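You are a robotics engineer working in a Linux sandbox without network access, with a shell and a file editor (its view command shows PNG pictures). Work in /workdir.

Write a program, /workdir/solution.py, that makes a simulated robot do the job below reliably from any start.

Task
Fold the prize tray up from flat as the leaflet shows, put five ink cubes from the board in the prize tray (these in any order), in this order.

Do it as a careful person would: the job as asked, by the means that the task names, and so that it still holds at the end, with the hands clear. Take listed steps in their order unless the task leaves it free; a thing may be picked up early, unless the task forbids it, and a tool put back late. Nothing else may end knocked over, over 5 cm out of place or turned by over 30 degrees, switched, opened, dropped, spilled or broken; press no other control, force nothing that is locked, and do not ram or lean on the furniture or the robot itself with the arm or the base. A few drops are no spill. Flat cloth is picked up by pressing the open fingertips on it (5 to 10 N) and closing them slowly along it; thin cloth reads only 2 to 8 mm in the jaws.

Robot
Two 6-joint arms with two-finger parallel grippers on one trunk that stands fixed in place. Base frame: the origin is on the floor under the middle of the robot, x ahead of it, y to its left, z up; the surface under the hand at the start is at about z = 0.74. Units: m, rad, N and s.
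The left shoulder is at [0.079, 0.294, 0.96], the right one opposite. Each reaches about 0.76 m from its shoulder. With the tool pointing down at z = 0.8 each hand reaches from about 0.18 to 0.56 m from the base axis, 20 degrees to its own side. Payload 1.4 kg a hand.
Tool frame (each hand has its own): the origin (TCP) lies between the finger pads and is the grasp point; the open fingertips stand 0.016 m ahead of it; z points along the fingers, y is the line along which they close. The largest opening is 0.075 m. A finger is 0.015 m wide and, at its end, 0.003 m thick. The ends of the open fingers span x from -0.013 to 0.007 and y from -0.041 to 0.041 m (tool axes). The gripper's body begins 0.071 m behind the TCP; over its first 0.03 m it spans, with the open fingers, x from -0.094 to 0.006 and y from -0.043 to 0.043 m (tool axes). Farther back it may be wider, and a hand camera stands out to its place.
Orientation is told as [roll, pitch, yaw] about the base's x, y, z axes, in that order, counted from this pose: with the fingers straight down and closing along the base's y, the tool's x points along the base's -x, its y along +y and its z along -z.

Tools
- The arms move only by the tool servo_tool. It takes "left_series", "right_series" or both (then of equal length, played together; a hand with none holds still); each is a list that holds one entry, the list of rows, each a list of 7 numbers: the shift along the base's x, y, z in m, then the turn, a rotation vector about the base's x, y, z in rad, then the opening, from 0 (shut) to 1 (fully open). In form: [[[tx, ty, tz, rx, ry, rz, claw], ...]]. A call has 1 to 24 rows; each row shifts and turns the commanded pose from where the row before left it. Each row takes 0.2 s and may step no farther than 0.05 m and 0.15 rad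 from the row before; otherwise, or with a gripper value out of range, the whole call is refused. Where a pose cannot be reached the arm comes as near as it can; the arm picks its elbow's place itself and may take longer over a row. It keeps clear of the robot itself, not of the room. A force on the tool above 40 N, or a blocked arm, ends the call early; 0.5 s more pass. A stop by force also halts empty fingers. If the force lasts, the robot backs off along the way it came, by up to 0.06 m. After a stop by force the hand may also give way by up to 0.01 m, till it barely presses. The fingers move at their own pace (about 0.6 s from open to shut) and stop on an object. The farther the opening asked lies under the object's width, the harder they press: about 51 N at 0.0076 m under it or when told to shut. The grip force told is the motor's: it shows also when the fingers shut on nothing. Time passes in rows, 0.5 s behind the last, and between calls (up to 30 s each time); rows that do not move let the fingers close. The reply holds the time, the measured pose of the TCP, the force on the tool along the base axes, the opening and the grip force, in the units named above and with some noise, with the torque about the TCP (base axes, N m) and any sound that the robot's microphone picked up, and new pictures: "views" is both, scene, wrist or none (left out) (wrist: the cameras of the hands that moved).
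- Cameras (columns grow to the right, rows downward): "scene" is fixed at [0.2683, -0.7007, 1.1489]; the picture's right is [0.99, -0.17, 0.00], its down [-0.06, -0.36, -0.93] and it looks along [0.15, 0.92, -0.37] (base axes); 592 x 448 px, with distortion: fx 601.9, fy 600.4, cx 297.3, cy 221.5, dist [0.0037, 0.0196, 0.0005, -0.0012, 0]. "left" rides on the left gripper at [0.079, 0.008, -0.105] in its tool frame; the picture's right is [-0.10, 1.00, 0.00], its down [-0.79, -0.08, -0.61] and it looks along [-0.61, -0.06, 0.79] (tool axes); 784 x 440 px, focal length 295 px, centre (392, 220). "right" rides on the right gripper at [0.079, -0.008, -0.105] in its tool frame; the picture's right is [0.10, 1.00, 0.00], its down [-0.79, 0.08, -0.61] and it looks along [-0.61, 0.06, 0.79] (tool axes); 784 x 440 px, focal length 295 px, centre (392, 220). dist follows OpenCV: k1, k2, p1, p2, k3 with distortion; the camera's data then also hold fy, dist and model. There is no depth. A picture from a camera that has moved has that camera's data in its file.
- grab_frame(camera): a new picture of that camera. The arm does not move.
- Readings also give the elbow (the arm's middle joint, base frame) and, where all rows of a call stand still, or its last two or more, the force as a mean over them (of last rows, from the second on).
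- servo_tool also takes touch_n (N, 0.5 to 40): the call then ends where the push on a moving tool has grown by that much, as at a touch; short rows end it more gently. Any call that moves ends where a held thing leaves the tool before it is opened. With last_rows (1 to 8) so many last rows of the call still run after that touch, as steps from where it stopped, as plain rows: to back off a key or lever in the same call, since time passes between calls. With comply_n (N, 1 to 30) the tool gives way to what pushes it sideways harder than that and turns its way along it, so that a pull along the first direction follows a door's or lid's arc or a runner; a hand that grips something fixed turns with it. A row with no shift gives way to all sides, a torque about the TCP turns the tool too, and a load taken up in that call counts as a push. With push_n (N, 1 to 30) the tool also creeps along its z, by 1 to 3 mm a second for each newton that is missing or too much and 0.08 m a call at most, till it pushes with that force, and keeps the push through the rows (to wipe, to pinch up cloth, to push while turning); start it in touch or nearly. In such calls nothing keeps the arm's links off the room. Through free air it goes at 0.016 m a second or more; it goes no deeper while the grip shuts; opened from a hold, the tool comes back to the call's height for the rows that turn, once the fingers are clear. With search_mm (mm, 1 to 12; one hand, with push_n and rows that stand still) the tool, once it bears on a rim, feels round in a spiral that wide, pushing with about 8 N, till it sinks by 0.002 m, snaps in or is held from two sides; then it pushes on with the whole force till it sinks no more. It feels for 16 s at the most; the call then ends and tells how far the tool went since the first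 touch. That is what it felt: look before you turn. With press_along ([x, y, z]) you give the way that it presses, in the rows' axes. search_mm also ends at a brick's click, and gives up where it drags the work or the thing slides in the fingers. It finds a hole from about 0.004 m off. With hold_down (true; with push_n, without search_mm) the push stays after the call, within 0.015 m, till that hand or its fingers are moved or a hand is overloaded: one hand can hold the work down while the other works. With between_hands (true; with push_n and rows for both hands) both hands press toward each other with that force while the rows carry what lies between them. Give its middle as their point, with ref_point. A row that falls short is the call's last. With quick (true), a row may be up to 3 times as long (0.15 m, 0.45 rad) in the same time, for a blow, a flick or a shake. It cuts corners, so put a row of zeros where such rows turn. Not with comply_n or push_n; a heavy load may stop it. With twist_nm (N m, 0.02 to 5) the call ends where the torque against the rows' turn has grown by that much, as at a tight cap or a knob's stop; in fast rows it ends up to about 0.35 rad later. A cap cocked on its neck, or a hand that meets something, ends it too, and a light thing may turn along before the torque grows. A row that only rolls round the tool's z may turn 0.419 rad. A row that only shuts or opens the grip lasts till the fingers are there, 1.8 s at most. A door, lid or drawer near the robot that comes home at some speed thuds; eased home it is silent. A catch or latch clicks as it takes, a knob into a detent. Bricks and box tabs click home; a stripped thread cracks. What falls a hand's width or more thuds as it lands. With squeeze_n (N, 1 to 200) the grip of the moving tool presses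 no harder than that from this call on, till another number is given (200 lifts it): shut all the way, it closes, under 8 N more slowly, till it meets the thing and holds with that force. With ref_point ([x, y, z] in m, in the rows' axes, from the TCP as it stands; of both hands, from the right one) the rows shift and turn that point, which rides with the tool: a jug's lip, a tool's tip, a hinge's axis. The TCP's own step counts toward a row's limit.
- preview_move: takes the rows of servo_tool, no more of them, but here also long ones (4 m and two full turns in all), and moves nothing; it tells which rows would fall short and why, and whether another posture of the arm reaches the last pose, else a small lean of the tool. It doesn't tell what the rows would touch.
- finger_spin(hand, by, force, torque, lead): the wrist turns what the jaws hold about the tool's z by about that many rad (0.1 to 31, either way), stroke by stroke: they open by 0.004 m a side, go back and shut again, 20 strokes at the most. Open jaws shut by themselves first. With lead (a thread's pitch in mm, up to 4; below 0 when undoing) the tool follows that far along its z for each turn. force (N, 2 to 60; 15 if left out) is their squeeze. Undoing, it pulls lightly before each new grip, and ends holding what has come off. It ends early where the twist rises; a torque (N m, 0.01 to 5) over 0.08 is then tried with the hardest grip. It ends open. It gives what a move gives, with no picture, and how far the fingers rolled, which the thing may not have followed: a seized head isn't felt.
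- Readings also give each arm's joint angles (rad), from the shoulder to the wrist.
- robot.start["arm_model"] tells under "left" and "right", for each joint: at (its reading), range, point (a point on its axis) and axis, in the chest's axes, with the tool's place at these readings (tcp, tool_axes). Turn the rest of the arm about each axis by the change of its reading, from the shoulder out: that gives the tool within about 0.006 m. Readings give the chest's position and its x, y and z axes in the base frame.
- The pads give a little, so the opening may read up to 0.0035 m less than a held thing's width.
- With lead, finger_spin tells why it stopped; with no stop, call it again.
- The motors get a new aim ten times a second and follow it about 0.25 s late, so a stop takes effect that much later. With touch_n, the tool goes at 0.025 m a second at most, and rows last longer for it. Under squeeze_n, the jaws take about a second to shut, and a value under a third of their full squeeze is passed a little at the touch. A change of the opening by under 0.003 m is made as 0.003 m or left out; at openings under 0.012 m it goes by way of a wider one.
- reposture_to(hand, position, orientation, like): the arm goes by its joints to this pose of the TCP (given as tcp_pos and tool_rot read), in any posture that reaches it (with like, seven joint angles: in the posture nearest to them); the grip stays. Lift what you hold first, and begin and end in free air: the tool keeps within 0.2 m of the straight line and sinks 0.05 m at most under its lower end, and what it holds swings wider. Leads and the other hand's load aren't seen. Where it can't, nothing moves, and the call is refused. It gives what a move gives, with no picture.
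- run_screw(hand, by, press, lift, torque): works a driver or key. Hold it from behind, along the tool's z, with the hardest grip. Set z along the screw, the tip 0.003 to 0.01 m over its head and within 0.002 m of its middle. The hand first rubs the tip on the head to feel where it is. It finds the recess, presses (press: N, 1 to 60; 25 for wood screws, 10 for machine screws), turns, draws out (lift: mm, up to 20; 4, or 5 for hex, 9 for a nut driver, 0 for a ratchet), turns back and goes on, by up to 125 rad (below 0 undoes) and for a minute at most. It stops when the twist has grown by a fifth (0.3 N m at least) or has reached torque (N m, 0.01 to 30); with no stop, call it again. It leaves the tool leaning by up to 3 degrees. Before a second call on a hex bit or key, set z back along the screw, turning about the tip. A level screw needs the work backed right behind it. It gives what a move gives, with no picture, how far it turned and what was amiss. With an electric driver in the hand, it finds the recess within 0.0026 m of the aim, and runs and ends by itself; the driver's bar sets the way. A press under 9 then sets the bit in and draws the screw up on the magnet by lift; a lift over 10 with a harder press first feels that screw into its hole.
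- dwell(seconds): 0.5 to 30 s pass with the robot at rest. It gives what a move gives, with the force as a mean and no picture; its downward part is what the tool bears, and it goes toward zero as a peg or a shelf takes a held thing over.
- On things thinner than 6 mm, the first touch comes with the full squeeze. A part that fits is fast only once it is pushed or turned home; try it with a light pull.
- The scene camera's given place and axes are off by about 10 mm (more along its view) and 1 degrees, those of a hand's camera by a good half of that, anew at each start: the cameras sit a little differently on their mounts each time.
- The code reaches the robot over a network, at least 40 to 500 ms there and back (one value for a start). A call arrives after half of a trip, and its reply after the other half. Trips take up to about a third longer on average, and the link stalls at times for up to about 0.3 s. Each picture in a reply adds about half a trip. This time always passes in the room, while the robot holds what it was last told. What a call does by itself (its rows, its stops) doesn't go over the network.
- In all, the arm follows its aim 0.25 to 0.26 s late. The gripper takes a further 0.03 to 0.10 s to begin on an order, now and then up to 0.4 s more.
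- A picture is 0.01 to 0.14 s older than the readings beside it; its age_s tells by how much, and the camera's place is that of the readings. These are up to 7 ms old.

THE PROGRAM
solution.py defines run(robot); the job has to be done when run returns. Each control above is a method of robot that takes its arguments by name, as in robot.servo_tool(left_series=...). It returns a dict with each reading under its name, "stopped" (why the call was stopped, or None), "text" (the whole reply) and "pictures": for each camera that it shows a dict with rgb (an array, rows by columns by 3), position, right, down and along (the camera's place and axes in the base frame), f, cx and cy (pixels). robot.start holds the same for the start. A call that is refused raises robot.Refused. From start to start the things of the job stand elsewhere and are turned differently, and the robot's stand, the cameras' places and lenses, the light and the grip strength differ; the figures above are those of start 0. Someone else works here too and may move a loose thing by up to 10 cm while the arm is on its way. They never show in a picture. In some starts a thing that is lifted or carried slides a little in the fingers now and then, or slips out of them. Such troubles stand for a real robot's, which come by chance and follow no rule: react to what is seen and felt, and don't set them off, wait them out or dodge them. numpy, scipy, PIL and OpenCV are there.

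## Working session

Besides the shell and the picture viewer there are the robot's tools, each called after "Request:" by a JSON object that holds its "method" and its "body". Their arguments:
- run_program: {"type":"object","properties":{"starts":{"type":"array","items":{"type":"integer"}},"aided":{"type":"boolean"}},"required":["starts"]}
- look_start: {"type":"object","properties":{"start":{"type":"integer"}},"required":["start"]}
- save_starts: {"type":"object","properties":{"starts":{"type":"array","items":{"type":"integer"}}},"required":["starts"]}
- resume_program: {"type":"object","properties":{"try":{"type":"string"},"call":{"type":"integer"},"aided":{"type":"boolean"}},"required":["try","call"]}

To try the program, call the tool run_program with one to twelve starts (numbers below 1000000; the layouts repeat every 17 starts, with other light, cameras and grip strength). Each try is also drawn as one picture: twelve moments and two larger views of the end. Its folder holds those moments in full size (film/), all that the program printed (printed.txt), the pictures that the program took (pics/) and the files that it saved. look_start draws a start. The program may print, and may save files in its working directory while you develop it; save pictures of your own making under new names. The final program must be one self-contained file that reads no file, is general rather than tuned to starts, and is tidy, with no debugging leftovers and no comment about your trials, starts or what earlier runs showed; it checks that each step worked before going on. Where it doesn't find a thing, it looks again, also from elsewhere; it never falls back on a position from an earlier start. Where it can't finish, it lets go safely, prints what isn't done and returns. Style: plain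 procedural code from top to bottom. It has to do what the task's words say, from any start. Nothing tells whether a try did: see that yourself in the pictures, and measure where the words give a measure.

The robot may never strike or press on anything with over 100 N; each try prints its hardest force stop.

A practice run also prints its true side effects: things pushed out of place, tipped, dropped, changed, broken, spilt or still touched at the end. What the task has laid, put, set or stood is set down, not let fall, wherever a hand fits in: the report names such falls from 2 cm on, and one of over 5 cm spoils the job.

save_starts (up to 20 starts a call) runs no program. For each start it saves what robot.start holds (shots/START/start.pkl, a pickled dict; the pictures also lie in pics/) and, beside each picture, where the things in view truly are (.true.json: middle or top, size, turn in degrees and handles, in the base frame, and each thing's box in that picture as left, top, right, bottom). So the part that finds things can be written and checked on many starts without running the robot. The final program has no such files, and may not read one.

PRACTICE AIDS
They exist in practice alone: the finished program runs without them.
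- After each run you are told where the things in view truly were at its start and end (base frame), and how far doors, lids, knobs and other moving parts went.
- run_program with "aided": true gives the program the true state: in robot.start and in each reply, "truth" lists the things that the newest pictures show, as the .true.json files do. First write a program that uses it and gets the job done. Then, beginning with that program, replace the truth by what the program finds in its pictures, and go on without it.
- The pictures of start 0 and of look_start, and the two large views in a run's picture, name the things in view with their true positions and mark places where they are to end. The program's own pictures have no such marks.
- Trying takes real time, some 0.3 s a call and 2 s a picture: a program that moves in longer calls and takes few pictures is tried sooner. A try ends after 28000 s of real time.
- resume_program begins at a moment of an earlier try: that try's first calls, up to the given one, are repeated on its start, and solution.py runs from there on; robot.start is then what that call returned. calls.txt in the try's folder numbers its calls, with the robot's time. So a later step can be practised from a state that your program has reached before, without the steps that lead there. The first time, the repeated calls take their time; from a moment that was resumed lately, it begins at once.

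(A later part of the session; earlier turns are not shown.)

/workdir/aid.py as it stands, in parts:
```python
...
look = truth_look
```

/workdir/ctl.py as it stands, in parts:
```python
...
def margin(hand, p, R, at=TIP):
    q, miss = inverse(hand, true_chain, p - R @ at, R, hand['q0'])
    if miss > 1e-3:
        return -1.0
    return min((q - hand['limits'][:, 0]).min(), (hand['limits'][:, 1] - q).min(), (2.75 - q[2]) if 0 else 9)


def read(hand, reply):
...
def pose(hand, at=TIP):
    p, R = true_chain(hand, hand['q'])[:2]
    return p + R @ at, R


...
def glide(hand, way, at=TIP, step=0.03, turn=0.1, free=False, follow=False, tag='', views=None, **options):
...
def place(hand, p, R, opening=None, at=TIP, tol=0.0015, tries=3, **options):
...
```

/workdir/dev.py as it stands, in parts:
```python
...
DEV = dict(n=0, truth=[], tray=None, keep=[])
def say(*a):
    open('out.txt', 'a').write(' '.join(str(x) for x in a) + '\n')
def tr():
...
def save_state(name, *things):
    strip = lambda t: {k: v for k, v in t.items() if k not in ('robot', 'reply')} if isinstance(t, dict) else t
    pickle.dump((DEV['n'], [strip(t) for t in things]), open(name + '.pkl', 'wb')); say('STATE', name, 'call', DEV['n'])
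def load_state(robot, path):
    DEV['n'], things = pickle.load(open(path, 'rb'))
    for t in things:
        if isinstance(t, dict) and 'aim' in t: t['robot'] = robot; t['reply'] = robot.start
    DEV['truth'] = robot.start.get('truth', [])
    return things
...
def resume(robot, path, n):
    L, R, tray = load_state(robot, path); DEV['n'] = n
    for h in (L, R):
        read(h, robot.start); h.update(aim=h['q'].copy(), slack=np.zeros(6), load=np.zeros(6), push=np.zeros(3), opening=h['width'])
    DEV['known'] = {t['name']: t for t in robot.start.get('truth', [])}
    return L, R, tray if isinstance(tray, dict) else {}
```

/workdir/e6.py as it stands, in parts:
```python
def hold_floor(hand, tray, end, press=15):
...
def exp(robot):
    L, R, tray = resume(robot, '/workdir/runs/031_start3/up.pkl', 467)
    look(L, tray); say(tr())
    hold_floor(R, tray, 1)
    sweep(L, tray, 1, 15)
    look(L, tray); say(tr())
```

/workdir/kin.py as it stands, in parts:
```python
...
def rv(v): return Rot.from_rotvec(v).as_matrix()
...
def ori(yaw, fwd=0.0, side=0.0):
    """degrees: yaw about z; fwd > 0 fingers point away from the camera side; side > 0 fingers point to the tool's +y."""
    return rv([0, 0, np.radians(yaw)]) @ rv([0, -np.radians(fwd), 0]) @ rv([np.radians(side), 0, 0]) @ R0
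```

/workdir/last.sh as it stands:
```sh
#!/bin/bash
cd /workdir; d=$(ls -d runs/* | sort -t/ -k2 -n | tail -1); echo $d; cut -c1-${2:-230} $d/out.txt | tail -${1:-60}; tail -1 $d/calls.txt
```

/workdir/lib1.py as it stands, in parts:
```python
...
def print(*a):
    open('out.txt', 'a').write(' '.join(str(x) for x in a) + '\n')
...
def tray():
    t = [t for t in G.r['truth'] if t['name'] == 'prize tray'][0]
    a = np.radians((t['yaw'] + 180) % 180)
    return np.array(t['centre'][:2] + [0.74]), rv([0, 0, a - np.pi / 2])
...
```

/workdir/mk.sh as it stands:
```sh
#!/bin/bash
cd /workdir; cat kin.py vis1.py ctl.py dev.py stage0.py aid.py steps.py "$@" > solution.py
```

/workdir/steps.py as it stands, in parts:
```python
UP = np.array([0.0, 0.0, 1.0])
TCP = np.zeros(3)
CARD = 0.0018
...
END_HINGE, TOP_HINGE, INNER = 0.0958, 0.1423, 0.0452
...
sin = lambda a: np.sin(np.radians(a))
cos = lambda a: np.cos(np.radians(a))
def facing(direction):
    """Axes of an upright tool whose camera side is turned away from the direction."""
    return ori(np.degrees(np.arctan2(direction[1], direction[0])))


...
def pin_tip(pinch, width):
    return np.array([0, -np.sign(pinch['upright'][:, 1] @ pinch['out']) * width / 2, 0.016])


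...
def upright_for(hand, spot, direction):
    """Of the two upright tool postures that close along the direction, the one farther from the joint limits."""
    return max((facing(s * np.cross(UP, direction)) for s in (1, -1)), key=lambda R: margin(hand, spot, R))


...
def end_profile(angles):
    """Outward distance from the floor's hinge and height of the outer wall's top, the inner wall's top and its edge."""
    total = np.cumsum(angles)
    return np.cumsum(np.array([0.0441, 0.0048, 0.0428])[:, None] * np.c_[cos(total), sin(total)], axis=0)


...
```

Request:
{"method": "resume_program", "body": {"try": "032_start3", "call": 467, "aided": true}}

```text
start 3: the program ran to its end; ended at 790 s after 23 calls; force stops 1, the hardest at 40 N; side effects: none; picture: runs/035_start3/film.png
truly, at the start (base frame, m): prize tray middle [0.371, 0.154, 0.741], turned 85.0 degrees; ink cube middle [0.402, -0.154, 0.76], turned 73.0 degrees; prize tray inside top [0.367, 0.154, 0.742], turned 85.0 degrees; ink cube middle [0.308, -0.213, 0.76], turned 74.0 degrees; ink cube middle [0.324, -0.137, 0.76], turned 80.0 degrees; ink cube middle [0.238, -0.158, 0.76], turned 82.0 degrees; ink cube middle [0.386, -0.23, 0.76], turned 81.0 degrees; prize tray left back ear middle [0.276, 0.041, 0.741], turned to 0.0 degrees (shut 90.0, open 0.0); board middle [0.316, -0.175, 0.745], turned 78.0 degrees; prize tray left outer wall middle [0.36, 0.036, 0.741], turned to 0.0 degrees (shut 90.0, open 0.0); prize tray left wall top middle [0.358, 0.012, 0.741], turned to 0.0 degrees (shut 90.0, open 0.0); prize tray left inner wall middle [0.356, -0.012, 0.741], turned to 0.0 degrees (shut 90.0, open 0.0); prize tray back wall middle [0.286, 0.162, 0.741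], turned to 0.0 degrees (shut 90.0, open 0.0); leaf-stamped t-shirt middle [0.398, -0.406, 0.77], its own corners (two of the hem, then the upper outer ends) [[0.417, -0.358, 0.742], [0.412, -0.423, 0.741], [0.415, -0.49, 0.741], [0.359, -0.344, 0.741]], the middle of its top edge [0.387, -0.459, 0.767], 21% lying open; prize tray left front ear middle [0.443, 0.026, 0.741], turned to 0.0 degrees (shut 90.0, open 0.0); prize tray front wall middle [0.456, 0.146, 0.741], turned to 0.0 degrees (shut 90.0, open 0.0)
truly, at the end (base frame, m): prize tray middle [0.305, 0.044, 0.741], turned 85.0 degrees; ink cube middle [0.395, -0.157, 0.76], turned 80.0 degrees; prize tray inside top [0.301, 0.044, 0.742], turned 85.0 degrees; ink cube middle [0.308, -0.224, 0.76], turned 80.0 degrees; ink cube middle [0.317, -0.149, 0.76], turned 86.0 degrees; ink cube middle [0.235, -0.178, 0.76], turned 87.0 degrees; ink cube middle [0.388, -0.233, 0.76], turned 88.0 degrees; prize tray right inner wall middle [0.318, 0.189, 0.781], turned to 55.6 degrees (shut 90.0, open 0.0); prize tray right back ear middle [0.271, 0.153, 0.766], turned to 63.5 degrees (shut 90.0, open 0.0); prize tray right front ear middle [0.357, 0.145, 0.766], turned to 63.0 degrees (shut 90.0, open 0.0); prize tray right wall top middle [0.318, 0.182, 0.759], turned to -1.3 degrees (shut 90.0, open 0.0); prize tray right outer wall middle [0.316, 0.159, 0.749], turned to 22.7 degrees (shut 90.0, open 0.0); prize tray front wall middle [0.372, 0.038, 0.763], turned to 80.0 degrees (shut 90.0, open 0.0); prize tray back wall middle [0.237, 0.05, 0.763], turned to 77.5 degrees (shut 90.0, open 0.0); prize tray left outer wall middle [0.294, -0.074, 0.741], turned to -1.0 degrees (shut 90.0, open 0.0); prize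 tray left front ear middle [0.362, -0.083, 0.762], turned to -2.3 degrees (shut 90.0, open 0.0)
truly, parts that move: prize tray left back ear turns from 90 (shut) to 0 (open) degrees: 0 at the start, -0.7 to 0 on the way, -0.7 at the end; prize tray left outer wall turns from 90 (shut) to 0 (open) degrees: 0 at the start, -1.4 to 0.1 on the way, -1 at the end; prize tray left wall top turns from 90 (shut) to 0 (open) degrees: 0 at the start, 0 to 0 on the way, -0 at the end; prize tray left inner wall turns from 90 (shut) to 0 (open) degrees: 0 at the start, 0 to 0 on the way, 0 at the end; prize tray back wall turns from 90 (shut) to 0 (open) degrees: 0 at the start, 0 to 83.4 on the way, 77.5 at the end; prize tray left front ear turns from 90 (shut) to 0 (open) degrees: 0 at the start, -2.3 to 0 on the way, -2.3 at the end; prize tray front wall turns from 90 (shut) to 0 (open) degrees: 0 at the start, 0 to 92.1 on the way, 80 at the end; prize tray right inner wall turns from 90 (shut) to 0 (open) degrees: 37.7 at the start, 37.7 to 130.1 on the way, 55.6 at the end
```

```bash
cd /workdir && ./last.sh 200 170
```

```text
runs/035_start3
305,70,89 bw:80 fw:65 rbe:81 rfe:79 riw:67 row:42 
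470  r at 0,-68,99 e 0,-23,7 F -3,-4,0 w0.0  right hand out of reach, approached as far as the arm can: row 10 (row 10: the arm would meet the other arm; short by 0.022 m
471  r at 0,-67,97 e 0,-22,88 F -2,-2,1 w0.0  right hand out of reach, approached as far as the arm can: row 1 (row 1: the arm would meet the other arm; short by 0.029 m 
472 hold r at 0,-67,97 e 0,-22,96 F -1,-2,1 w0.0  right hand out of reach, approached as far as the arm can: row 1 (row 1: the arm would meet the other arm; short by 0.01
473  l at -12,92,100 e -12,-60,34 F 2,-2,0 w74.4  left hand out of reach, approached as far as the arm can: row 1 (row 1: the arm would meet the other arm; short by 0.025
474 start l at -1,151,49 e -1,-1,3 F 1,-1,2 w0.0  | 305,70,89 rbe:81 rfe:79 riw:53 row:15 bw:? fw:? 
475 start l at -1,151,44 e -1,-1,-2 F -4,-0,1 w0.0  | 305,70,89 rbe:81 rfe:79 riw:52 row:13 bw:? fw:? 
476 sweep 35 32 l at 3,137,48 e 3,2,0 F -1,1,-1 w0.0  | 305,70,89 rbe:81 rfe:79 riw:52 row:23 bw:? fw:? 
    tip 37 32
477 sweep 20 40 l at 1,119,57 e 1,-1,1 F 2,1,-2 w0.0  | 305,70,89 rbe:81 rfe:79 riw:55 row:29 bw:? fw:? 
    tip 19 41
478 sweep 6 48 l at -1,106,62 e -1,-0,-1 F -1,1,-3 w0.0  | 305,70,89 rbe:81 rfe:79 riw:55 row:29 bw:? fw:? 
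    tip 6 47
479 sweep -8 54 l at 2,101,70 e 2,0,2 F -1,1,-1 w20.1  | 305,70,89 bw:80 rbe:81 rfe:79 riw:55 row:29 fw:? 
    tip -8 56
480 sweep -22 53 l at -1,101,67 e -1,1,-0 F -2,1,0 w50.1  | 305,70,89 bw:80 rbe:81 rfe:79 riw:55 row:29 fw:? 
    tip -21 53
481 sweep -30 46 l at -2,95,61 e -2,-0,-1 F -3,2,1 w60.0  | 305,70,89 bw:80 rbe:81 rfe:79 riw:55 row:29 fw:? 
    tip -30 45
482 sweep -32 38 l at 0,90,53 e 0,1,-1 F -3,2,1 w50.1  | 305,70,89 bw:80 fw:65 rbe:81 rfe:79 riw:55 row:29 
    tip -31 37
483 sweep -27 27 l at -1,84,44 e -1,-1,1 F 0,1,4 w32.4  | 307,70,89 bw:74 fw:69 rbe:81 rfe:80 riw:55 row:29 
    tip -28 28
484 sweep -18 18 l at -3,94,39 e -3,6,5 F -0,1,6 w22.5  | 307,70,88 bw:66 fw:75 rbe:73 rfe:74 riw:55 row:29 
    tip -12 22
485 sweep -10 14 l at 2,94,28 e 2,2,-2 F 1,1,6 w12.3  | 307,52,86 bw:77 fw:86 rbe:60 rfe:60 riw:56 row:11 
    tip -8 12
486 sweep -6 12 l at 2,92,28 e 2,2,-0 F -2,4,4 w0.0  | 305,42,85 bw:78 fw:87 rbe:60 rfe:58 riw:56 row:8 
    tip -4 12
488 away l at 3,72,94 e 0,-11,-3 F -2,2,-2 w30.0  | 305,44,85 bw:78 fw:80 rbe:64 rfe:63 riw:56 row:23 
305,44,85 bw:78 fw:80 rbe:64 rfe:63 riw:56 row:23 
490 789.8 s grab_frame
```

```bash
cd /workdir && python3 - <<'E'
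s=open('e6.py').read()
s=s.replace("    hold_floor(R, tray, 1)\n","    glide(L, [(tray['c'] + tray['T'][:, 1] * 0.16 + UP * 0.12, ori(0))], free=True)\n    hold_floor(R, tray, 1)\n")
open('e6.py','w').write(s)
E
./mk.sh e6.py
```

```text
(no output)
```

Request:
{"method": "resume_program", "body": {"try": "032_start3", "call": 467, "aided": true}}

```text
start 3: the program ran to its end; ended at 796 s after 25 calls; force stops 2, the hardest at 44 N; side effects: prize tray is still touched; picture: runs/036_start3/film.png
truly, at the start (base frame, m): prize tray middle [0.371, 0.154, 0.741], turned 85.0 degrees; ink cube middle [0.402, -0.154, 0.76], turned 73.0 degrees; prize tray inside top [0.367, 0.154, 0.742], turned 85.0 degrees; ink cube middle [0.308, -0.213, 0.76], turned 74.0 degrees; ink cube middle [0.324, -0.137, 0.76], turned 80.0 degrees; ink cube middle [0.238, -0.158, 0.76], turned 82.0 degrees; ink cube middle [0.386, -0.23, 0.76], turned 81.0 degrees; prize tray left back ear middle [0.276, 0.041, 0.741], turned to 0.0 degrees (shut 90.0, open 0.0); board middle [0.316, -0.175, 0.745], turned 78.0 degrees; prize tray left outer wall middle [0.36, 0.036, 0.741], turned to 0.0 degrees (shut 90.0, open 0.0); prize tray left wall top middle [0.358, 0.012, 0.741], turned to 0.0 degrees (shut 90.0, open 0.0); prize tray left inner wall middle [0.356, -0.012, 0.741], turned to 0.0 degrees (shut 90.0, open 0.0); prize tray back wall middle [0.286, 0.162, 0.741], turned to 0.0 degrees (shut 90.0, open 0.0); leaf-stamped t-shirt middle [0.398, -0.406, 0.77], its own corners (two of the hem, then the upper outer ends) [[0.417, -0.358, 0.742], [0.412, -0.423, 0.741], [0.415, -0.49, 0.741], [0.359, -0.344, 0.741]], the middle of its top edge [0.387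, -0.459, 0.767], 21% lying open; prize tray left front ear middle [0.443, 0.026, 0.741], turned to 0.0 degrees (shut 90.0, open 0.0); prize tray front wall middle [0.456, 0.146, 0.741], turned to 0.0 degrees (shut 90.0, open 0.0)
truly, at the end (base frame, m): prize tray middle [0.302, 0.067, 0.741], turned 90.0 degrees; ink cube middle [0.4, -0.155, 0.76], turned 75.0 degrees; prize tray inside top [0.298, 0.067, 0.742], turned 90.0 degrees; ink cube middle [0.308, -0.217, 0.76], turned 76.0 degrees; ink cube middle [0.322, -0.142, 0.76], turned 82.0 degrees; ink cube middle [0.237, -0.166, 0.76], turned 84.0 degrees; ink cube middle [0.387, -0.231, 0.76], turned 83.0 degrees; prize tray right inner wall middle [0.302, 0.175, 0.797], turned to 71.7 degrees (shut 90.0, open 0.0); prize tray left outer wall middle [0.302, -0.051, 0.741], turned to 0.0 degrees (shut 90.0, open 0.0); prize tray front wall middle [0.371, 0.067, 0.762], turned to 75.8 degrees (shut 90.0, open 0.0); prize tray back wall middle [0.233, 0.067, 0.762], turned to 76.1 degrees (shut 90.0, open 0.0); prize tray right wall top middle [0.302, 0.188, 0.78], turned to 5.9 degrees (shut 90.0, open 0.0); prize tray left wall top middle [0.302, -0.075, 0.741], turned to -0.0 degrees (shut 90.0, open 0.0); prize tray left back ear middle [0.233, -0.054, 0.761], turned to -0.7 degrees (shut 90.0, open 0.0); prize tray left front ear middle [0.372, -0.054, 0.761], turned to -2.3 degrees (shut 90.0, open 0.0); prize tray right back ear middle [0.26, 0.164, 0.768], turned to 81.3 degrees (shut 90.0, open 0.0)
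truly, parts that move: prize tray left back ear turns from 90 (shut) to 0 (open) degrees: 0 at the start, -0.7 to 0 on the way, -0.7 at the end; prize tray left outer wall turns from 90 (shut) to 0 (open) degrees: 0 at the start, 0 to 0 on the way, 0 at the end; prize tray left wall top turns from 90 (shut) to 0 (open) degrees: 0 at the start, 0 to 0 on the way, -0 at the end; prize tray left inner wall turns from 90 (shut) to 0 (open) degrees: 0 at the start, 0 to 0 on the way, -0 at the end; prize tray back wall turns from 90 (shut) to 0 (open) degrees: 0 at the start, 0 to 80.4 on the way, 76.1 at the end; prize tray left front ear turns from 90 (shut) to 0 (open) degrees: 0 at the start, -2.3 to 0 on the way, -2.3 at the end; prize tray front wall turns from 90 (shut) to 0 (open) degrees: 0 at the start, 0 to 76.2 on the way, 75.8 at the end; prize tray right inner wall turns from 90 (shut) to 0 (open) degrees: 67.4 at the start, 62.9 to 85.1 on the way, 71.7 at the end
```

```bash
cd /workdir && ./last.sh 200 170
```

```text
runs/036_start3
305,70,89 bw:80 fw:65 rbe:81 rfe:79 riw:67 row:42 
474 hold r at -1,-47,1 e -1,-2,-1 F 0,0,18 w0.0  | 305,70,89 bw:80 fw:65 riw:67 rbe:? rfe:? row:? 
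476 start l at 0,156,45 e 0,4,-1 F 1,-1,2 w0.0  | 305,70,89 bw:80 fw:65 rbe:81 rfe:79 riw:67 row:42 
477 start l at -1,152,45 e -1,-0,-1 F 3,2,-2 w0.0  | 305,70,89 bw:80 fw:65 rbe:81 rfe:79 riw:67 row:42 
478 sweep 35 32 l at 1,136,48 e 1,1,1 F -1,1,-1 w0.0  | 305,70,89 bw:80 fw:65 rbe:81 rfe:79 riw:67 row:43 
    tip 36 33
479 sweep 20 40 l at 0,120,56 e 0,0,1 F -1,2,-2 w0.0  | 305,70,89 bw:80 fw:65 rbe:84 rfe:79 riw:67 row:66 
    tip 20 41
480 sweep 6 48 l at -0,106,61 e -0,0,-2 F -0,2,-3 w0.0  | 305,70,89 bw:80 fw:65 rbe:88 rfe:87 riw:67 row:82 
    tip 7 46
481 sweep -8 54 l at -1,102,69 e -1,1,1 F 0,2,-3 w20.1  | 305,70,89 bw:79 fw:67 rbe:92 rfe:98 riw:63 row:91 
    tip -7 54
482 sweep -22 53 l at -0,99,69 e -0,-1,3 F -4,4,2 w50.1  | 305,70,89 bw:79 fw:70 rbe:122 rfe:107 riw:68 row:96 
    tip -23 56
483 sweep -30 46 l at -0,97,70 e -0,1,8 F -3,4,6 w60.0  | 305,70,89 bw:78 fw:71 rbe:123 rfe:111 riw:68 row:97 rwt:7 
    tip -29 54
484 sweep -32 38 l at -0,91,67 e -0,2,13 F -1,7,19 w50.1  | 305,70,89 bw:78 fw:73 rbe:125 rfe:115 riw:67 row:98 rwt:12 
    tip -31 51
485 sweep -27 27 l at -2,82,62 e -2,-3,19 F -1,7,30 w31.8  | 305,70,89 bw:77 fw:75 rbe:125 rfe:118 riw:68 row:98 rwt:16 
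    tip -30 46
486 sweep -18 18 l at -3,80,65 e -3,-9,31 F 2,-0,4 w24.6 stopped in row 4 (left hand): the force on the tool passed its limit a | 303,70,90 bw:77 fw:75 rbe:115 rfe:114 ri
    tip -29 50
487 sweep -10 14 l at -3,83,63 e -3,-9,33 F -0,0,29 w16.2  | 303,70,90 bw:76 fw:76 rbe:117 rfe:115 riw:80 row:97 rwt:9 
    tip -21 48
488 sweep -6 12 l at -7,85,67 e -7,-5,39 F 0,-1,4 w5.4 stopped in row 4 (left hand): the force on the tool passed its limit a | 302,68,90 bw:76 fw:76 rbe:110 rfe:109 riw:
    tip -14 51
490 away l at -5,86,128 e 0,1,-8 F -0,1,-2 w30.3  | 302,67,90 bw:76 fw:76 rbe:81 riw:72 rwt:6 rfe:? row:? 
302,67,90 bw:76 fw:76 rbe:81 riw:72 rwt:6 rfe:? row:? 
492 795.9 s grab_frame
```

```bash
cd /workdir && ls runs/036_start3/pics | grep png | tr '\n' ' '; python3 - <<'E'
import pickle,cv2,numpy as np
K=pickle.load(open('/workdir/runs/036_start3/pics.pkl','rb'))
ims=[]
for k in K:
    if k['n'] in (481,483,485):
        im=k['pic']['rgb'][...,::-1]
        if k['cam']=='scene': im=cv2.resize(im[180:400,150:542],(784,440))
        ims.append((255*(im/255.)**0.75).astype(np.uint8))
        print(k['n'],k['cam'])
cv2.imwrite('/workdir/v/a.png',np.vstack([np.hstack(ims[i:i+2]) for i in range(0,6,2)]))
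E
```

```text
528_scene.png 529_left.png 530_scene.png 539_left.png 539_scene.png 540_left.png 540_scene.png 541_left.png 541_scene.png 542_left.png 542_scene.png 543_left.png 543_scene.png 544_left.png 544_scene.png 545_left.png 545_scene.png 546_left.png 546_scene.png 547_left.png 547_scene.png 548_left.png 548_scene.png 549_left.png 549_scene.png 552_left.png 553_scene.png 481 scene
481 left
483 scene
483 left
485 scene
485 left
```

View /workdir/v/a.png

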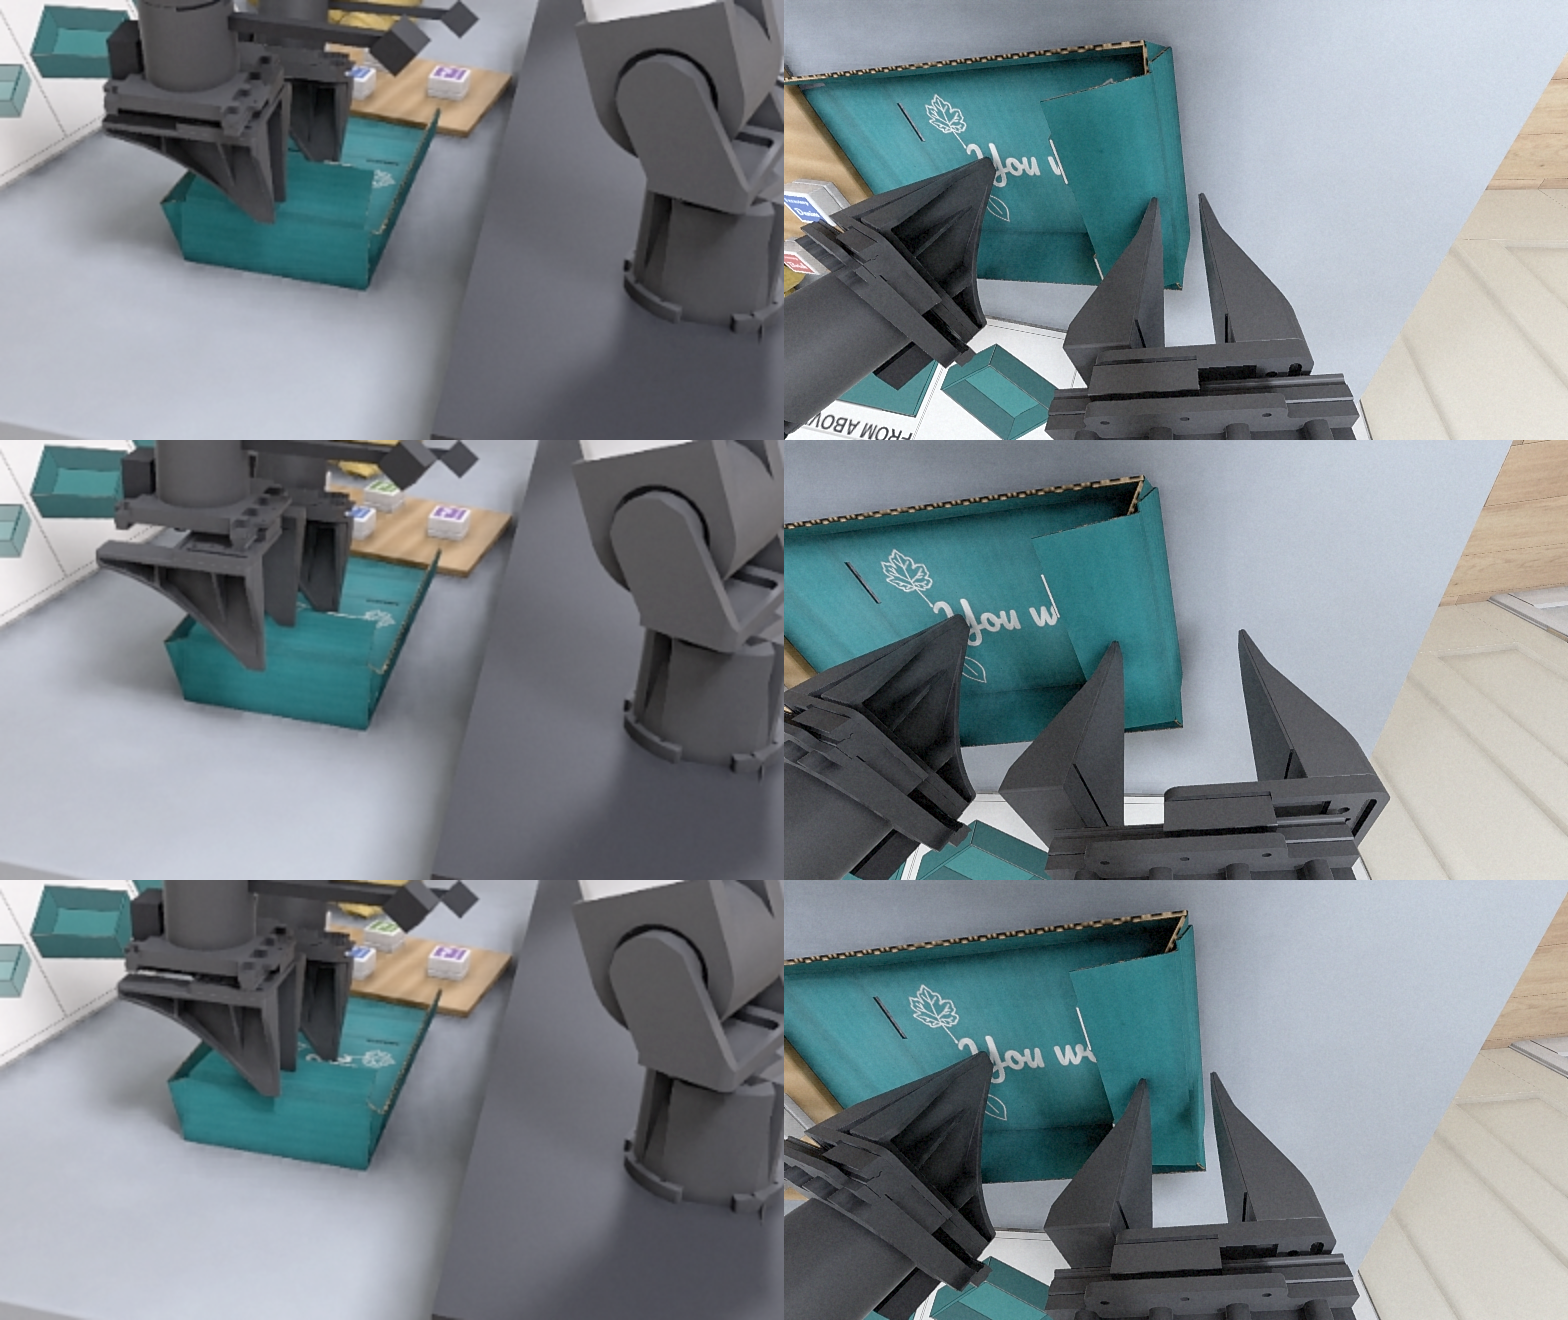

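```bash
cd /workdir
cat > e6.py <<'E'
def hold_floor(hand, tray, end, press=15):
    out = end * tray['T'][:, 1]
    spot = tray['c'] - 0.045 * out + UP * CARD
    leans = [rv(np.cross(out, UP) * np.radians(a)) @ facing(s * np.cross(UP, out)) for a in (20, 28, 36) for s in (1, -1)]
    R = next(R for R in leans if margin(hand, spot, R) > 0.1 and margin(hand, spot + UP * 0.07, R) > 0.05)
    glide(hand, [(spot + UP * 0.09, R, 0.0), ()], free=True, squeeze_n=200)
    place(hand, spot + UP * 0.008, R, tries=2)
    return glide(hand, [(spot,), (None, None, None, -press * UP)], step=0.005, tag='hold')


def end_point(outer, total, depth):
    """Outward distance and height of a point of the inner wall, so deep from its crease."""
    top = outer + max(0, total - outer - 105)
    return np.array([[cos(a), sin(a)] for a in (outer, top, total)]).T @ [0.0441, 0.0048, depth] + [0, CARD / 2]


def erect(hand, tray, end, lean):
    out = end * tray['T'][:, 1]
    hinge = tray['c'] + out * END_HINGE
    upright = upright_for(hand, hinge + UP * 0.03, out)
    def tips(s, h, total, width):
        return hinge + out * s + UP * h, rv(np.cross(out, UP) * np.radians(total - 90)) @ upright, width
    edge = end_profile(tray['end'][end])[2]
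    width = 0.05
    start = tips(edge[0] + 0.006 - width / 2 * cos(lean), 0.005 + width / 2 * sin(lean), 90 - lean, width)
    glide(hand, [(start[0] + UP * 0.05, *start[1:])], free=True, squeeze_n=200)
    place(hand, *start, tries=2, tag='start')
    glide(hand, [tips(*end_point(0, 90 - lean, 0.014), 90 - lean, 0.0), ()], step=0.003, squeeze_n=30, tag='gripped', views='both')
    for outer, total in ((20, 80), (40, 92), (60, 105), (72, 113), (82, 120)):
        glide(hand, [tips(*end_point(outer, total, 0.014), total, 0.0), ()], step=0.005, follow=True, tag='raised %d %d' % (outer, total))
    glide(hand, [tips(*end_point(45, 100, 0.014), 100, 0.0), ()], free=True, tag='back')
    glide(hand, [(None, None, 0.03), (), (pose(hand)[0] + UP * 0.05, upright)], tag='away', squeeze_n=200)


def tuck(hand, tray, end):
    out = end * tray['T'][:, 1]
    hinge = tray['c'] + out * END_HINGE
    upright = upright_for(hand, hinge + UP * 0.03, out)
    pinch = dict(out=out, upright=upright)
    def finger(s, h, width):
        return hinge + out * s + UP * h - upright @ pin_tip(pinch, width), upright, width
    outer, total = tray['end'][end][0], sum(tray['end'][end])
    s, h = end_point(outer, total, 0.026)
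    glide(hand, [finger(s + 0.018, 0.09, 0.04)], TCP, free=True)
    place(hand, *finger(s + 0.014, h, 0.04), TCP, tries=2, tag='start')
    for outer, total, w in ((58, 125, 40), (70, 150, 50), (78, 175, 55), (80, 195, 50), (81, 215, 42), (82, 235, 30), (85, 255, 18), (88, 268, 0)):
        s, h = end_point(outer, total, 0.027) + 0.002 * np.array([sin(total), -cos(total)])
        glide(hand, [finger(s, h, w / 1000), ()], TCP, step=0.006, follow=True, tag='tuck %d %d' % (s * 1000, h * 1000), views='both')
        tip = pose(hand, pin_tip(pinch, hand['width']))[0] - hinge
        say('    tip %.0f %.0f' % (tip @ out * 1000, tip[2] * 1000))
    glide(hand, [(None, None, 0.03), ()], TCP, free=True)
    glide(hand, [(pose(hand, TCP)[0] + UP * 0.07,)], TCP, tag='away')


def exp(robot):
    L, R, tray = resume(robot, '/workdir/runs/031_start3/up.pkl', 385)
    look(L, tray); say(tr())
    glide(L, [(tray['c'] + tray['T'][:, 1] * 0.16 + UP * 0.12, ori(0))], free=True)
    hold_floor(R, tray, 1)
    erect(L, tray, 1, 18)
    look(L, tray); say(tr())
    save_state('erect', L, R, tray)
    if tray['end'][1][0] > 25:
        tuck(L, tray, 1)
        look(L, tray); say(tr())
E
./mk.sh e6.py; cat t_map.py | head -40
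```

```text
import pickle,sys
exec(open('kin.py').read()); exec(open('vis1.py').read())
tiles=[]
for s in range(17):
    st=pickle.load(open(f'shots/{s}/start.pkl','rb'))
    X,Y=np.meshgrid(np.arange(0.85,0.08,-0.003),np.arange(0.62,-0.45,-0.003),indexing='ij')
    P=np.stack([X,Y,0*X+0.74],-1)
    pic=st['pictures']['scene']
    Pc=(P-pic['position'])@cam_axes(pic); uv=project(pic,Pc)
    im=cv2.remap(pic['rgb'],uv[...,0].astype(np.float32),uv[...,1].astype(np.float32),cv2.INTER_LINEAR)
    im=np.ascontiguousarray(im[...,::-1])
    for x in (0.2,0.4,0.6):
        for y in (-0.2,0,0.2,0.4): cv2.drawMarker(im,(int((0.62-y)/0.003),int((0.85-x)/0.003)),(0,0,255),0,6)
    cv2.putText(im,'%d %s'%(s,np.round(pic['position'],2)),(3,15),0,0.45,(0,0,255),1); tiles.append(im)
tiles+= [tiles[0]*0]*3
cv2.imwrite('v/a.png',np.vstack([np.hstack(tiles[i:i+4]) for i in range(0,20,4)]))
```

Request:
{"method": "resume_program", "body": {"try": "032_start3", "call": 385, "aided": true}}

```text
start 3: the program ran to its end; ended at 674 s after 34 calls; force stops 0; side effects: prize tray is still touched; picture: runs/037_start3/film.png
truly, at the start (base frame, m): prize tray middle [0.371, 0.154, 0.741], turned 85.0 degrees; ink cube middle [0.402, -0.154, 0.76], turned 73.0 degrees; prize tray inside top [0.367, 0.154, 0.742], turned 85.0 degrees; ink cube middle [0.308, -0.213, 0.76], turned 74.0 degrees; ink cube middle [0.324, -0.137, 0.76], turned 80.0 degrees; ink cube middle [0.238, -0.158, 0.76], turned 82.0 degrees; ink cube middle [0.386, -0.23, 0.76], turned 81.0 degrees; prize tray left back ear middle [0.276, 0.041, 0.741], turned to 0.0 degrees (shut 90.0, open 0.0); board middle [0.316, -0.175, 0.745], turned 78.0 degrees; prize tray left outer wall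 middle [0.36, 0.036, 0.741], turned to 0.0 degrees (shut 90.0, open 0.0); prize tray left wall top middle [0.358, 0.012, 0.741], turned to 0.0 degrees (shut 90.0, open 0.0); prize tray left inner wall middle [0.356, -0.012, 0.741], turned to 0.0 degrees (shut 90.0, open 0.0); prize tray back wall middle [0.286, 0.162, 0.741], turned to 0.0 degrees (shut 90.0, open 0.0); leaf-stamped t-shirt middle [0.398, -0.406, 0.77], its own corners (two of the hem, then the upper outer ends) [[0.417, -0.358, 0.742], [0.412, -0.423, 0.741], [0.415, -0.49, 0.741], [0.359, -0.344, 0.741]], the middle of its top edge [0.387, -0.459, 0.767], 21% lying open; prize tray left front ear middle [0.443, 0.026, 0.741], turned to 0.0 degrees (shut 90.0, open 0.0); prize tray front wall middle [0.456, 0.146, 0.741], turned to 0.0 degrees (shut 90.0, open 0.0)
truly, at the end (base frame, m): prize tray middle [0.291, 0.082, 0.741], turned 88.0 degrees; ink cube middle [0.401, -0.154, 0.76], turned 75.0 degrees; prize tray inside top [0.287, 0.082, 0.742], turned 88.0 degrees; ink cube middle [0.308, -0.216, 0.76], turned 75.0 degrees; ink cube middle [0.323, -0.14, 0.76], turned 81.0 degrees; ink cube middle [0.237, -0.164, 0.76], turned 83.0 degrees; prize tray right inner wall middle [0.295, 0.189, 0.792], turned to 72.7 degrees (shut 90.0, open 0.0); prize tray right wall top middle [0.296, 0.206, 0.778], turned to 22.9 degrees (shut 90.0, open 0.0); prize tray left outer wall middle [0.286, -0.036, 0.741], turned to 0.0 degrees (shut 90.0, open 0.0); prize tray right outer wall middle [0.295, 0.192, 0.758], turned to 51.2 degrees (shut 90.0, open 0.0); prize tray right back ear middle [0.256, 0.181, 0.765], turned to 82.3 degrees (shut 90.0, open 0.0); prize tray back wall middle [0.225, 0.085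, 0.763], turned to 83.1 degrees (shut 90.0, open 0.0); prize tray right front ear middle [0.334, 0.178, 0.765], turned to 81.3 degrees (shut 90.0, open 0.0); prize tray front wall middle [0.357, 0.079, 0.763], turned to 81.9 degrees (shut 90.0, open 0.0); prize tray left wall top middle [0.285, -0.06, 0.741], turned to -0.0 degrees (shut 90.0, open 0.0); prize tray left back ear middle [0.219, -0.036, 0.761], turned to -0.8 degrees (shut 90.0, open 0.0)
truly, parts that move: prize tray left back ear turns from 90 (shut) to 0 (open) degrees: 0 at the start, -0.8 to 0 on the way, -0.8 at the end; prize tray left outer wall turns from 90 (shut) to 0 (open) degrees: 0 at the start, 0 to 0.1 on the way, 0 at the end; prize tray left wall top turns from 90 (shut) to 0 (open) degrees: 0 at the start, -0.1 to 0 on the way, -0 at the end; prize tray left inner wall turns from 90 (shut) to 0 (open) degrees: 0 at the start, 0 to 0 on the way, -0 at the end; prize tray back wall turns from 90 (shut) to 0 (open) degrees: 0 at the start, 0 to 83.2 on the way, 83.1 at the end; prize tray left front ear turns from 90 (shut) to 0 (open) degrees: 0 at the start, -2.3 to 0 on the way, -2.3 at the end; prize tray front wall turns from 90 (shut) to 0 (open) degrees: 0 at the start, 0 to 83.1 on the way, 81.9 at the end; prize tray right inner wall turns from 90 (shut) to 0 (open) degrees: 37.7 at the start, 37.7 to 127.6 on the way, 72.7 at the end
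```

```bash
cd /workdir && ./last.sh 200 170
```

```text
runs/037_start3
287,82,89 bw:83 fw:82 rbe:81 rfe:79 riw:38 
392 hold r at -0,-46,1 e -0,-1,-1 F 1,-0,18 w0.0  | 287,82,89 bw:83 fw:82 rfe:79 riw:38 rbe:? 
394 start l at 0,161,13 e 0,1,0 F 1,-0,2 w49.8  | 287,82,89 bw:83 fw:82 rbe:81 rfe:79 riw:38 
395 gripped l at -2,149,20 e -2,-0,6 F 3,3,3 w1.2  | 287,82,89 bw:83 fw:82 rbe:81 rfe:79 riw:67 rwt:4 
396 raised 20 80 l at -3,145,26 e -3,1,-5 F -3,1,-2 w1.2  | 288,82,89 bw:83 fw:82 rbe:81 rfe:79 riw:68 row:6 rwt:8 
397 raised 40 92 l at -3,135,45 e -3,2,-2 F -1,2,-4 w1.2  | 288,82,89 bw:83 fw:82 rbe:81 rfe:79 riw:56 row:29 rwt:7 
398 raised 60 105 l at -3,118,58 e -3,2,1 F -4,3,0 w1.2  | 288,82,89 bw:83 fw:81 rbe:82 rfe:80 riw:49 row:51 rwt:6 
399 raised 72 113 l at -3,107,62 e -3,2,1 F -3,4,2 w1.2  | 288,82,89 bw:82 fw:79 rbe:84 rfe:83 riw:47 row:62 rwt:5 
400 raised 82 120 l at 2,101,64 e 2,5,3 F -4,12,1 w1.5  | 291,82,88 bw:81 fw:79 rbe:86 rfe:85 riw:42 row:70 rwt:3 
401 back l at 3,126,49 e 3,-2,-1 F 4,-1,2 w1.2  | 291,82,88 bw:81 fw:79 rbe:81 rfe:79 riw:62 row:37 rwt:6 
402 away l at 12,112,93 e 9,-14,-5 F -1,-1,-2 w30.3  | 291,82,88 bw:81 fw:79 rbe:81 rfe:79 riw:38 row:33 
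291,82,88 bw:81 fw:79 rbe:81 rfe:79 riw:38 row:33 
STATE erect call 404
406 start l at -2,179,67 e -2,-0,-1 F -0,-0,2 w40.2  | 291,82,88 bw:81 fw:79 riw:38 row:33 rbe:? rfe:? 
407 start l at -0,179,67 e -0,0,-1 F 0,0,-1 w40.2  | 291,82,88 bw:81 fw:79 riw:38 row:33 rbe:? rfe:? 
408 tuck 12 65 l at -1,128,84 e -1,0,2 F -0,2,-0 w40.2  | 291,82,88 bw:80 fw:78 rbe:83 rfe:81 riw:54 row:60 rwt:5 
    tip 12 68
409 tuck -5 62 l at 0,116,78 e 0,1,0 F -3,3,1 w49.8  | 291,82,88 bw:80 fw:77 rbe:85 rfe:84 riw:69 row:70 rwt:9 
    tip -4 62
410 tuck -16 53 l at -0,106,69 e -0,-1,-0 F 0,0,3 w55.8  | 291,82,88 bw:80 fw:77 rbe:88 rfe:87 riw:83 row:81 rwt:11 
    tip -18 53
411 tuck -18 44 l at 0,101,64 e 0,-1,4 F -0,1,6 w49.8  | 291,82,88 bw:80 fw:78 rbe:88 rfe:93 riw:93 row:84 rwt:11 
    tip -20 48
412 tuck -18 35 l at 0,96,50 e 0,-3,-1 F 0,0,4 w42.0  | 291,82,88 bw:80 fw:81 rbe:90 rfe:90 riw:120 row:90 rwt:12 
    tip -21 34
413 tuck -14 27 l at 2,89,43 e 2,-8,-0 F -2,-1,4 w30.3  | 291,82,88 bw:80 fw:81 rbe:90 rfe:90 riw:123 row:90 rwt:15 
    tip -22 28
414 tuck -9 21 l at 2,89,41 e 2,-6,3 F -1,-3,6 w18.3  | 291,82,88 bw:81 fw:82 rbe:90 rfe:90 riw:124 row:90 rwt:25 
    tip -16 25
415 tuck -5 19 l at 3,94,39 e 3,4,3 F -5,0,10 w5.1  | 291,82,88 bw:83 fw:83 rbe:90 rfe:90 riw:128 row:91 rwt:52 
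    tip -4 23
417 away l at -7,113,92 e -7,15,-10 F -0,-1,-3 w30.0  | 291,82,88 bw:83 fw:82 rbe:82 rfe:81 riw:73 row:51 rwt:23 
291,82,88 bw:83 fw:82 rbe:82 rfe:81 riw:73 row:51 rwt:23 
419 673.7 s grab_frame
```

```bash
cd /workdir
python3 - <<'E'
s=open('e6.py').read()
a=s.index("    s, h = end_point(outer, total, 0.026)"); b=s.index("    glide(hand, [(None, None, 0.03), ()], TCP, free=True)")
s=s[:a]+'''    s, h = end_point(outer, total, 0.012)
    glide(hand, [finger(s + 0.018, 0.09, 0.03)], TCP, free=True)
    place(hand, *finger(s + 0.014, h, 0.03), TCP, tries=2, tag='start')
    for s, h, w in ((22, 53, 30), (6, 56, 30), (-4, 54, 25), (-8, 48, 20), (-10, 42, 16), (-11, 36, 14), (-11, 28, 14), (-10, 20, 12), (-8, 14, 8), (-6, 10, 0), (-6, 4, 0)):
        glide(hand, [finger(s / 1000, h / 1000, w / 1000), ()], TCP, step=0.006, follow=True, tag='tuck %d %d' % (s, h), squeeze_n=25)
        tip = pose(hand, pin_tip(pinch, hand['width']))[0] - hinge
        say('    tip %.0f %.0f' % (tip @ out * 1000, tip[2] * 1000))
'''+s[b:]
a=s.index("def exp")
s=s[:a]+'''def exp(robot):
    L, R, tray = load_state(robot, '/workdir/runs/037_start3/erect.pkl')
    look(L, tray, None) if 0 else None
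    DEV['tray'] = tray['c'], tray['T']
    tuck(L, tray, 1)
    look(L, tray); say(tr())
'''
open('e6.py','w').write(s)
E
./mk.sh e6.py
```

```text
(no output)
```

Request:
{"method": "resume_program", "body": {"try": "037_start3", "call": 404, "aided": true}}

```text
start 3: the program ran to its end; ended at 677 s after 18 calls; force stops 0; side effects: prize tray is still touched; picture: runs/038_start3/film.png
truly, at the start (base frame, m): prize tray middle [0.371, 0.154, 0.741], turned 85.0 degrees; ink cube middle [0.402, -0.154, 0.76], turned 73.0 degrees; prize tray inside top [0.367, 0.154, 0.742], turned 85.0 degrees; ink cube middle [0.308, -0.213, 0.76], turned 74.0 degrees; ink cube middle [0.324, -0.137, 0.76], turned 80.0 degrees; ink cube middle [0.238, -0.158, 0.76], turned 82.0 degrees; ink cube middle [0.386, -0.23, 0.76], turned 81.0 degrees; prize tray left back ear middle [0.276, 0.041, 0.741], turned to 0.0 degrees (shut 90.0, open 0.0); board middle [0.316, -0.175, 0.745], turned 78.0 degrees; prize tray left outer wall middle [0.36, 0.036, 0.741], turned to 0.0 degrees (shut 90.0, open 0.0); prize tray left wall top middle [0.358, 0.012, 0.741], turned to 0.0 degrees (shut 90.0, open 0.0); prize tray left inner wall middle [0.356, -0.012, 0.741], turned to 0.0 degrees (shut 90.0, open 0.0); prize tray back wall middle [0.286, 0.162, 0.741], turned to 0.0 degrees (shut 90.0, open 0.0); leaf-stamped t-shirt middle [0.398, -0.406, 0.77], its own corners (two of the hem, then the upper outer ends) [[0.417, -0.358, 0.742], [0.412, -0.423, 0.741], [0.415, -0.49, 0.741], [0.359, -0.344, 0.741]], the middle of its top edge [0.387, -0.459, 0.767], 21% lying open; prize tray left front ear middle [0.443, 0.026, 0.741], turned to 0.0 degrees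 (shut 90.0, open 0.0); prize tray front wall middle [0.456, 0.146, 0.741], turned to 0.0 degrees (shut 90.0, open 0.0)
truly, at the end (base frame, m): prize tray middle [0.291, 0.082, 0.741], turned 88.0 degrees; ink cube middle [0.401, -0.154, 0.76], turned 75.0 degrees; prize tray inside top [0.287, 0.082, 0.742], turned 88.0 degrees; ink cube middle [0.308, -0.216, 0.76], turned 75.0 degrees; ink cube middle [0.323, -0.14, 0.76], turned 81.0 degrees; ink cube middle [0.237, -0.163, 0.76], turned 83.0 degrees; ink cube middle [0.387, -0.231, 0.76], turned 83.0 degrees; prize tray right inner wall middle [0.295, 0.187, 0.79], turned to 73.4 degrees (shut 90.0, open 0.0); prize tray right wall top middle [0.296, 0.206, 0.778], turned to 27.4 degrees (shut 90.0, open 0.0); prize tray left outer wall middle [0.286, -0.036, 0.741], turned to 0.0 degrees (shut 90.0, open 0.0); prize tray right back ear middle [0.256, 0.181, 0.765], turned to 82.3 degrees (shut 90.0, open 0.0); prize tray right outer wall middle [0.295, 0.191, 0.758], turned to 51.3 degrees (shut 90.0, open 0.0); prize tray right front ear middle [0.334, 0.178, 0.765], turned to 81.3 degrees (shut 90.0, open 0.0); prize tray back wall middle [0.225, 0.085, 0.763], turned to 83.2 degrees (shut 90.0, open 0.0); prize tray front wall middle [0.357, 0.079, 0.763], turned to 81.9 degrees (shut 90.0, open 0.0); prize tray left wall top middle [0.285, -0.06, 0.741], turned to -0.0 degrees (shut 90.0, open 0.0)
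truly, parts that move: prize tray left back ear turns from 90 (shut) to 0 (open) degrees: 0 at the start, -0.8 to 0 on the way, -0.8 at the end; prize tray left outer wall turns from 90 (shut) to 0 (open) degrees: 0 at the start, 0 to 0.1 on the way, 0 at the end; prize tray left wall top turns from 90 (shut) to 0 (open) degrees: 0 at the start, -0.1 to 0 on the way, -0 at the end; prize tray left inner wall turns from 90 (shut) to 0 (open) degrees: 0 at the start, 0 to 0 on the way, -0 at the end; prize tray back wall turns from 90 (shut) to 0 (open) degrees: 0 at the start, 0 to 83.4 on the way, 83.2 at the end; prize tray left front ear turns from 90 (shut) to 0 (open) degrees: 0 at the start, -2.3 to 0 on the way, -2.3 at the end; prize tray front wall turns from 90 (shut) to 0 (open) degrees: 0 at the start, 0 to 83.3 on the way, 81.9 at the end; prize tray right inner wall turns from 90 (shut) to 0 (open) degrees: 37.7 at the start, 37.7 to 127 on the way, 73.4 at the end
```

```bash
cd /workdir && ./last.sh 200 170
```

```text
runs/038_start3
406 start l at -2,171,55 e -2,2,0 F 1,2,3 w30.3  | 291,82,88 bw:81 fw:79 rbe:81 rfe:79 riw:51 row:23 rwt:3 
407 start l at -2,170,53 e -2,0,-1 F -2,2,1 w30.3  | 291,82,88 bw:81 fw:79 rbe:81 rfe:79 riw:56 row:20 rwt:4 
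408 tuck 22 53 l at -1,134,70 e -1,1,1 F -3,2,-1 w30.3  | 291,82,88 bw:81 fw:79 rbe:81 rfe:79 riw:63 row:52 rwt:7 
    tip 23 54
409 tuck 6 56 l at -1,118,71 e -1,1,-1 F -4,3,2 w30.3  | 291,82,88 bw:80 fw:77 rbe:84 rfe:83 riw:70 row:67 rwt:10 
    tip 7 55
410 tuck -4 54 l at -1,103,71 e -1,-1,1 F -2,3,3 w24.0  | 291,82,88 bw:80 fw:77 rbe:87 rfe:87 riw:72 row:79 rwt:10 
    tip -4 55
411 tuck -8 48 l at -1,98,66 e -1,0,2 F -1,2,5 w20.1  | 291,82,88 bw:80 fw:77 rbe:88 rfe:88 riw:91 row:82 rwt:12 
    tip -8 50
412 tuck -10 42 l at -1,90,63 e -1,-4,5 F -2,1,9 w17.1  | 291,82,88 bw:80 fw:80 rbe:95 rfe:101 riw:94 row:91 rwt:12 
    tip -15 47
413 tuck -11 36 l at -0,89,62 e -0,-3,10 F -4,1,17 w14.1  | 291,82,88 bw:80 fw:81 rbe:98 rfe:101 riw:97 row:92 rwt:13 
    tip -14 46
414 tuck -11 28 l at 0,89,53 e 0,-3,9 F -1,0,13 w14.1  | 291,82,88 bw:82 fw:82 rbe:90 rfe:90 riw:121 row:90 rwt:21 
    tip -14 37
415 tuck -10 20 l at 3,91,18 e 3,-1,-18 F 1,-1,9 w10.5  | 291,82,88 bw:83 fw:83 rbe:90 rfe:90 riw:126 row:90 rwt:47 
    tip -10 2
416 tuck -8 14 l at 3,93,19 e 3,1,-11 F -1,-3,-3 w8.7  | 291,82,88 bw:83 fw:83 rbe:90 rfe:90 riw:125 row:90 rwt:51 
    tip -7 3
417 tuck -6 10 l at 2,92,23 e 2,2,-3 F 1,-0,-5 w5.7  | 291,82,88 bw:83 fw:83 rbe:90 rfe:90 riw:127 row:91 rwt:52 
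    tip -6 7
418 tuck -6 4 l at 2,92,23 e 2,2,3 F 1,2,2 w5.7  | 291,82,88 bw:83 fw:83 rbe:90 rfe:90 riw:127 row:91 rwt:52 
    tip -7 7
420 away l at -4,92,94 e -5,1,0 F -1,0,-3 w29.7  | 291,82,88 bw:83 fw:82 rbe:82 rfe:81 riw:73 row:51 rwt:27 
291,82,88 bw:83 fw:82 rbe:82 rfe:81 riw:73 row:51 rwt:27 
422 676.8 s grab_frame
```

```bash
cd /workdir && python3 - <<'E'
s=open('e6.py').read()
a=s.index("def exp")
s=s[:a]+'''def exp(robot):
    L, R, tray = resume(robot, '/workdir/runs/037_start3/erect.pkl', 414)
    DEV['tray'] = tray['c'], tray['T']
    out = tray['T'][:, 1]; hinge = tray['c'] + out * END_HINGE
    upright = upright_for(L, hinge + UP * 0.03, out)
    def tips(s, h, width, lean=0, down=0):
        return hinge + out * s + UP * h, rv(np.cross(out, UP) * np.radians(lean)) @ upright, width, -down * UP
    for sq, lean in ((15, 0), (30, 0), (15, 10), (20, -12)):
        glide(L, [tips(-0.005, 0.03, 0.014, lean), ()], free=True, squeeze_n=200, tag='up')
        glide(L, [tips(-0.003, 0.03, 0.009, lean), ()], squeeze_n=sq)
        glide(L, [tips(-0.003, 0.028, 0.0, lean, 5), ()], tag='shut %d %d' % (sq, lean))
        glide(L, [tips(-0.003, 0.022, 0.0, lean, 15), ()], tag='15')
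        glide(L, [tips(-0.003, 0.016, 0.0, lean, 24), ()], tag='24')
        say(L['reply']['text'][-300:] if sq == 15 and lean == 0 else '')
        glide(L, [(None, None, None, 0 * UP)])
    glide(L, [(None, None, 0.03), ()], TCP, free=True, squeeze_n=200)
    glide(L, [(pose(L, TCP)[0] + UP * 0.07,)], TCP, tag='away')
    look(L, tray); say(tr())
'''
open('e6.py','w').write(s)
E
./mk.sh e6.py
```

```text
(no output)
```

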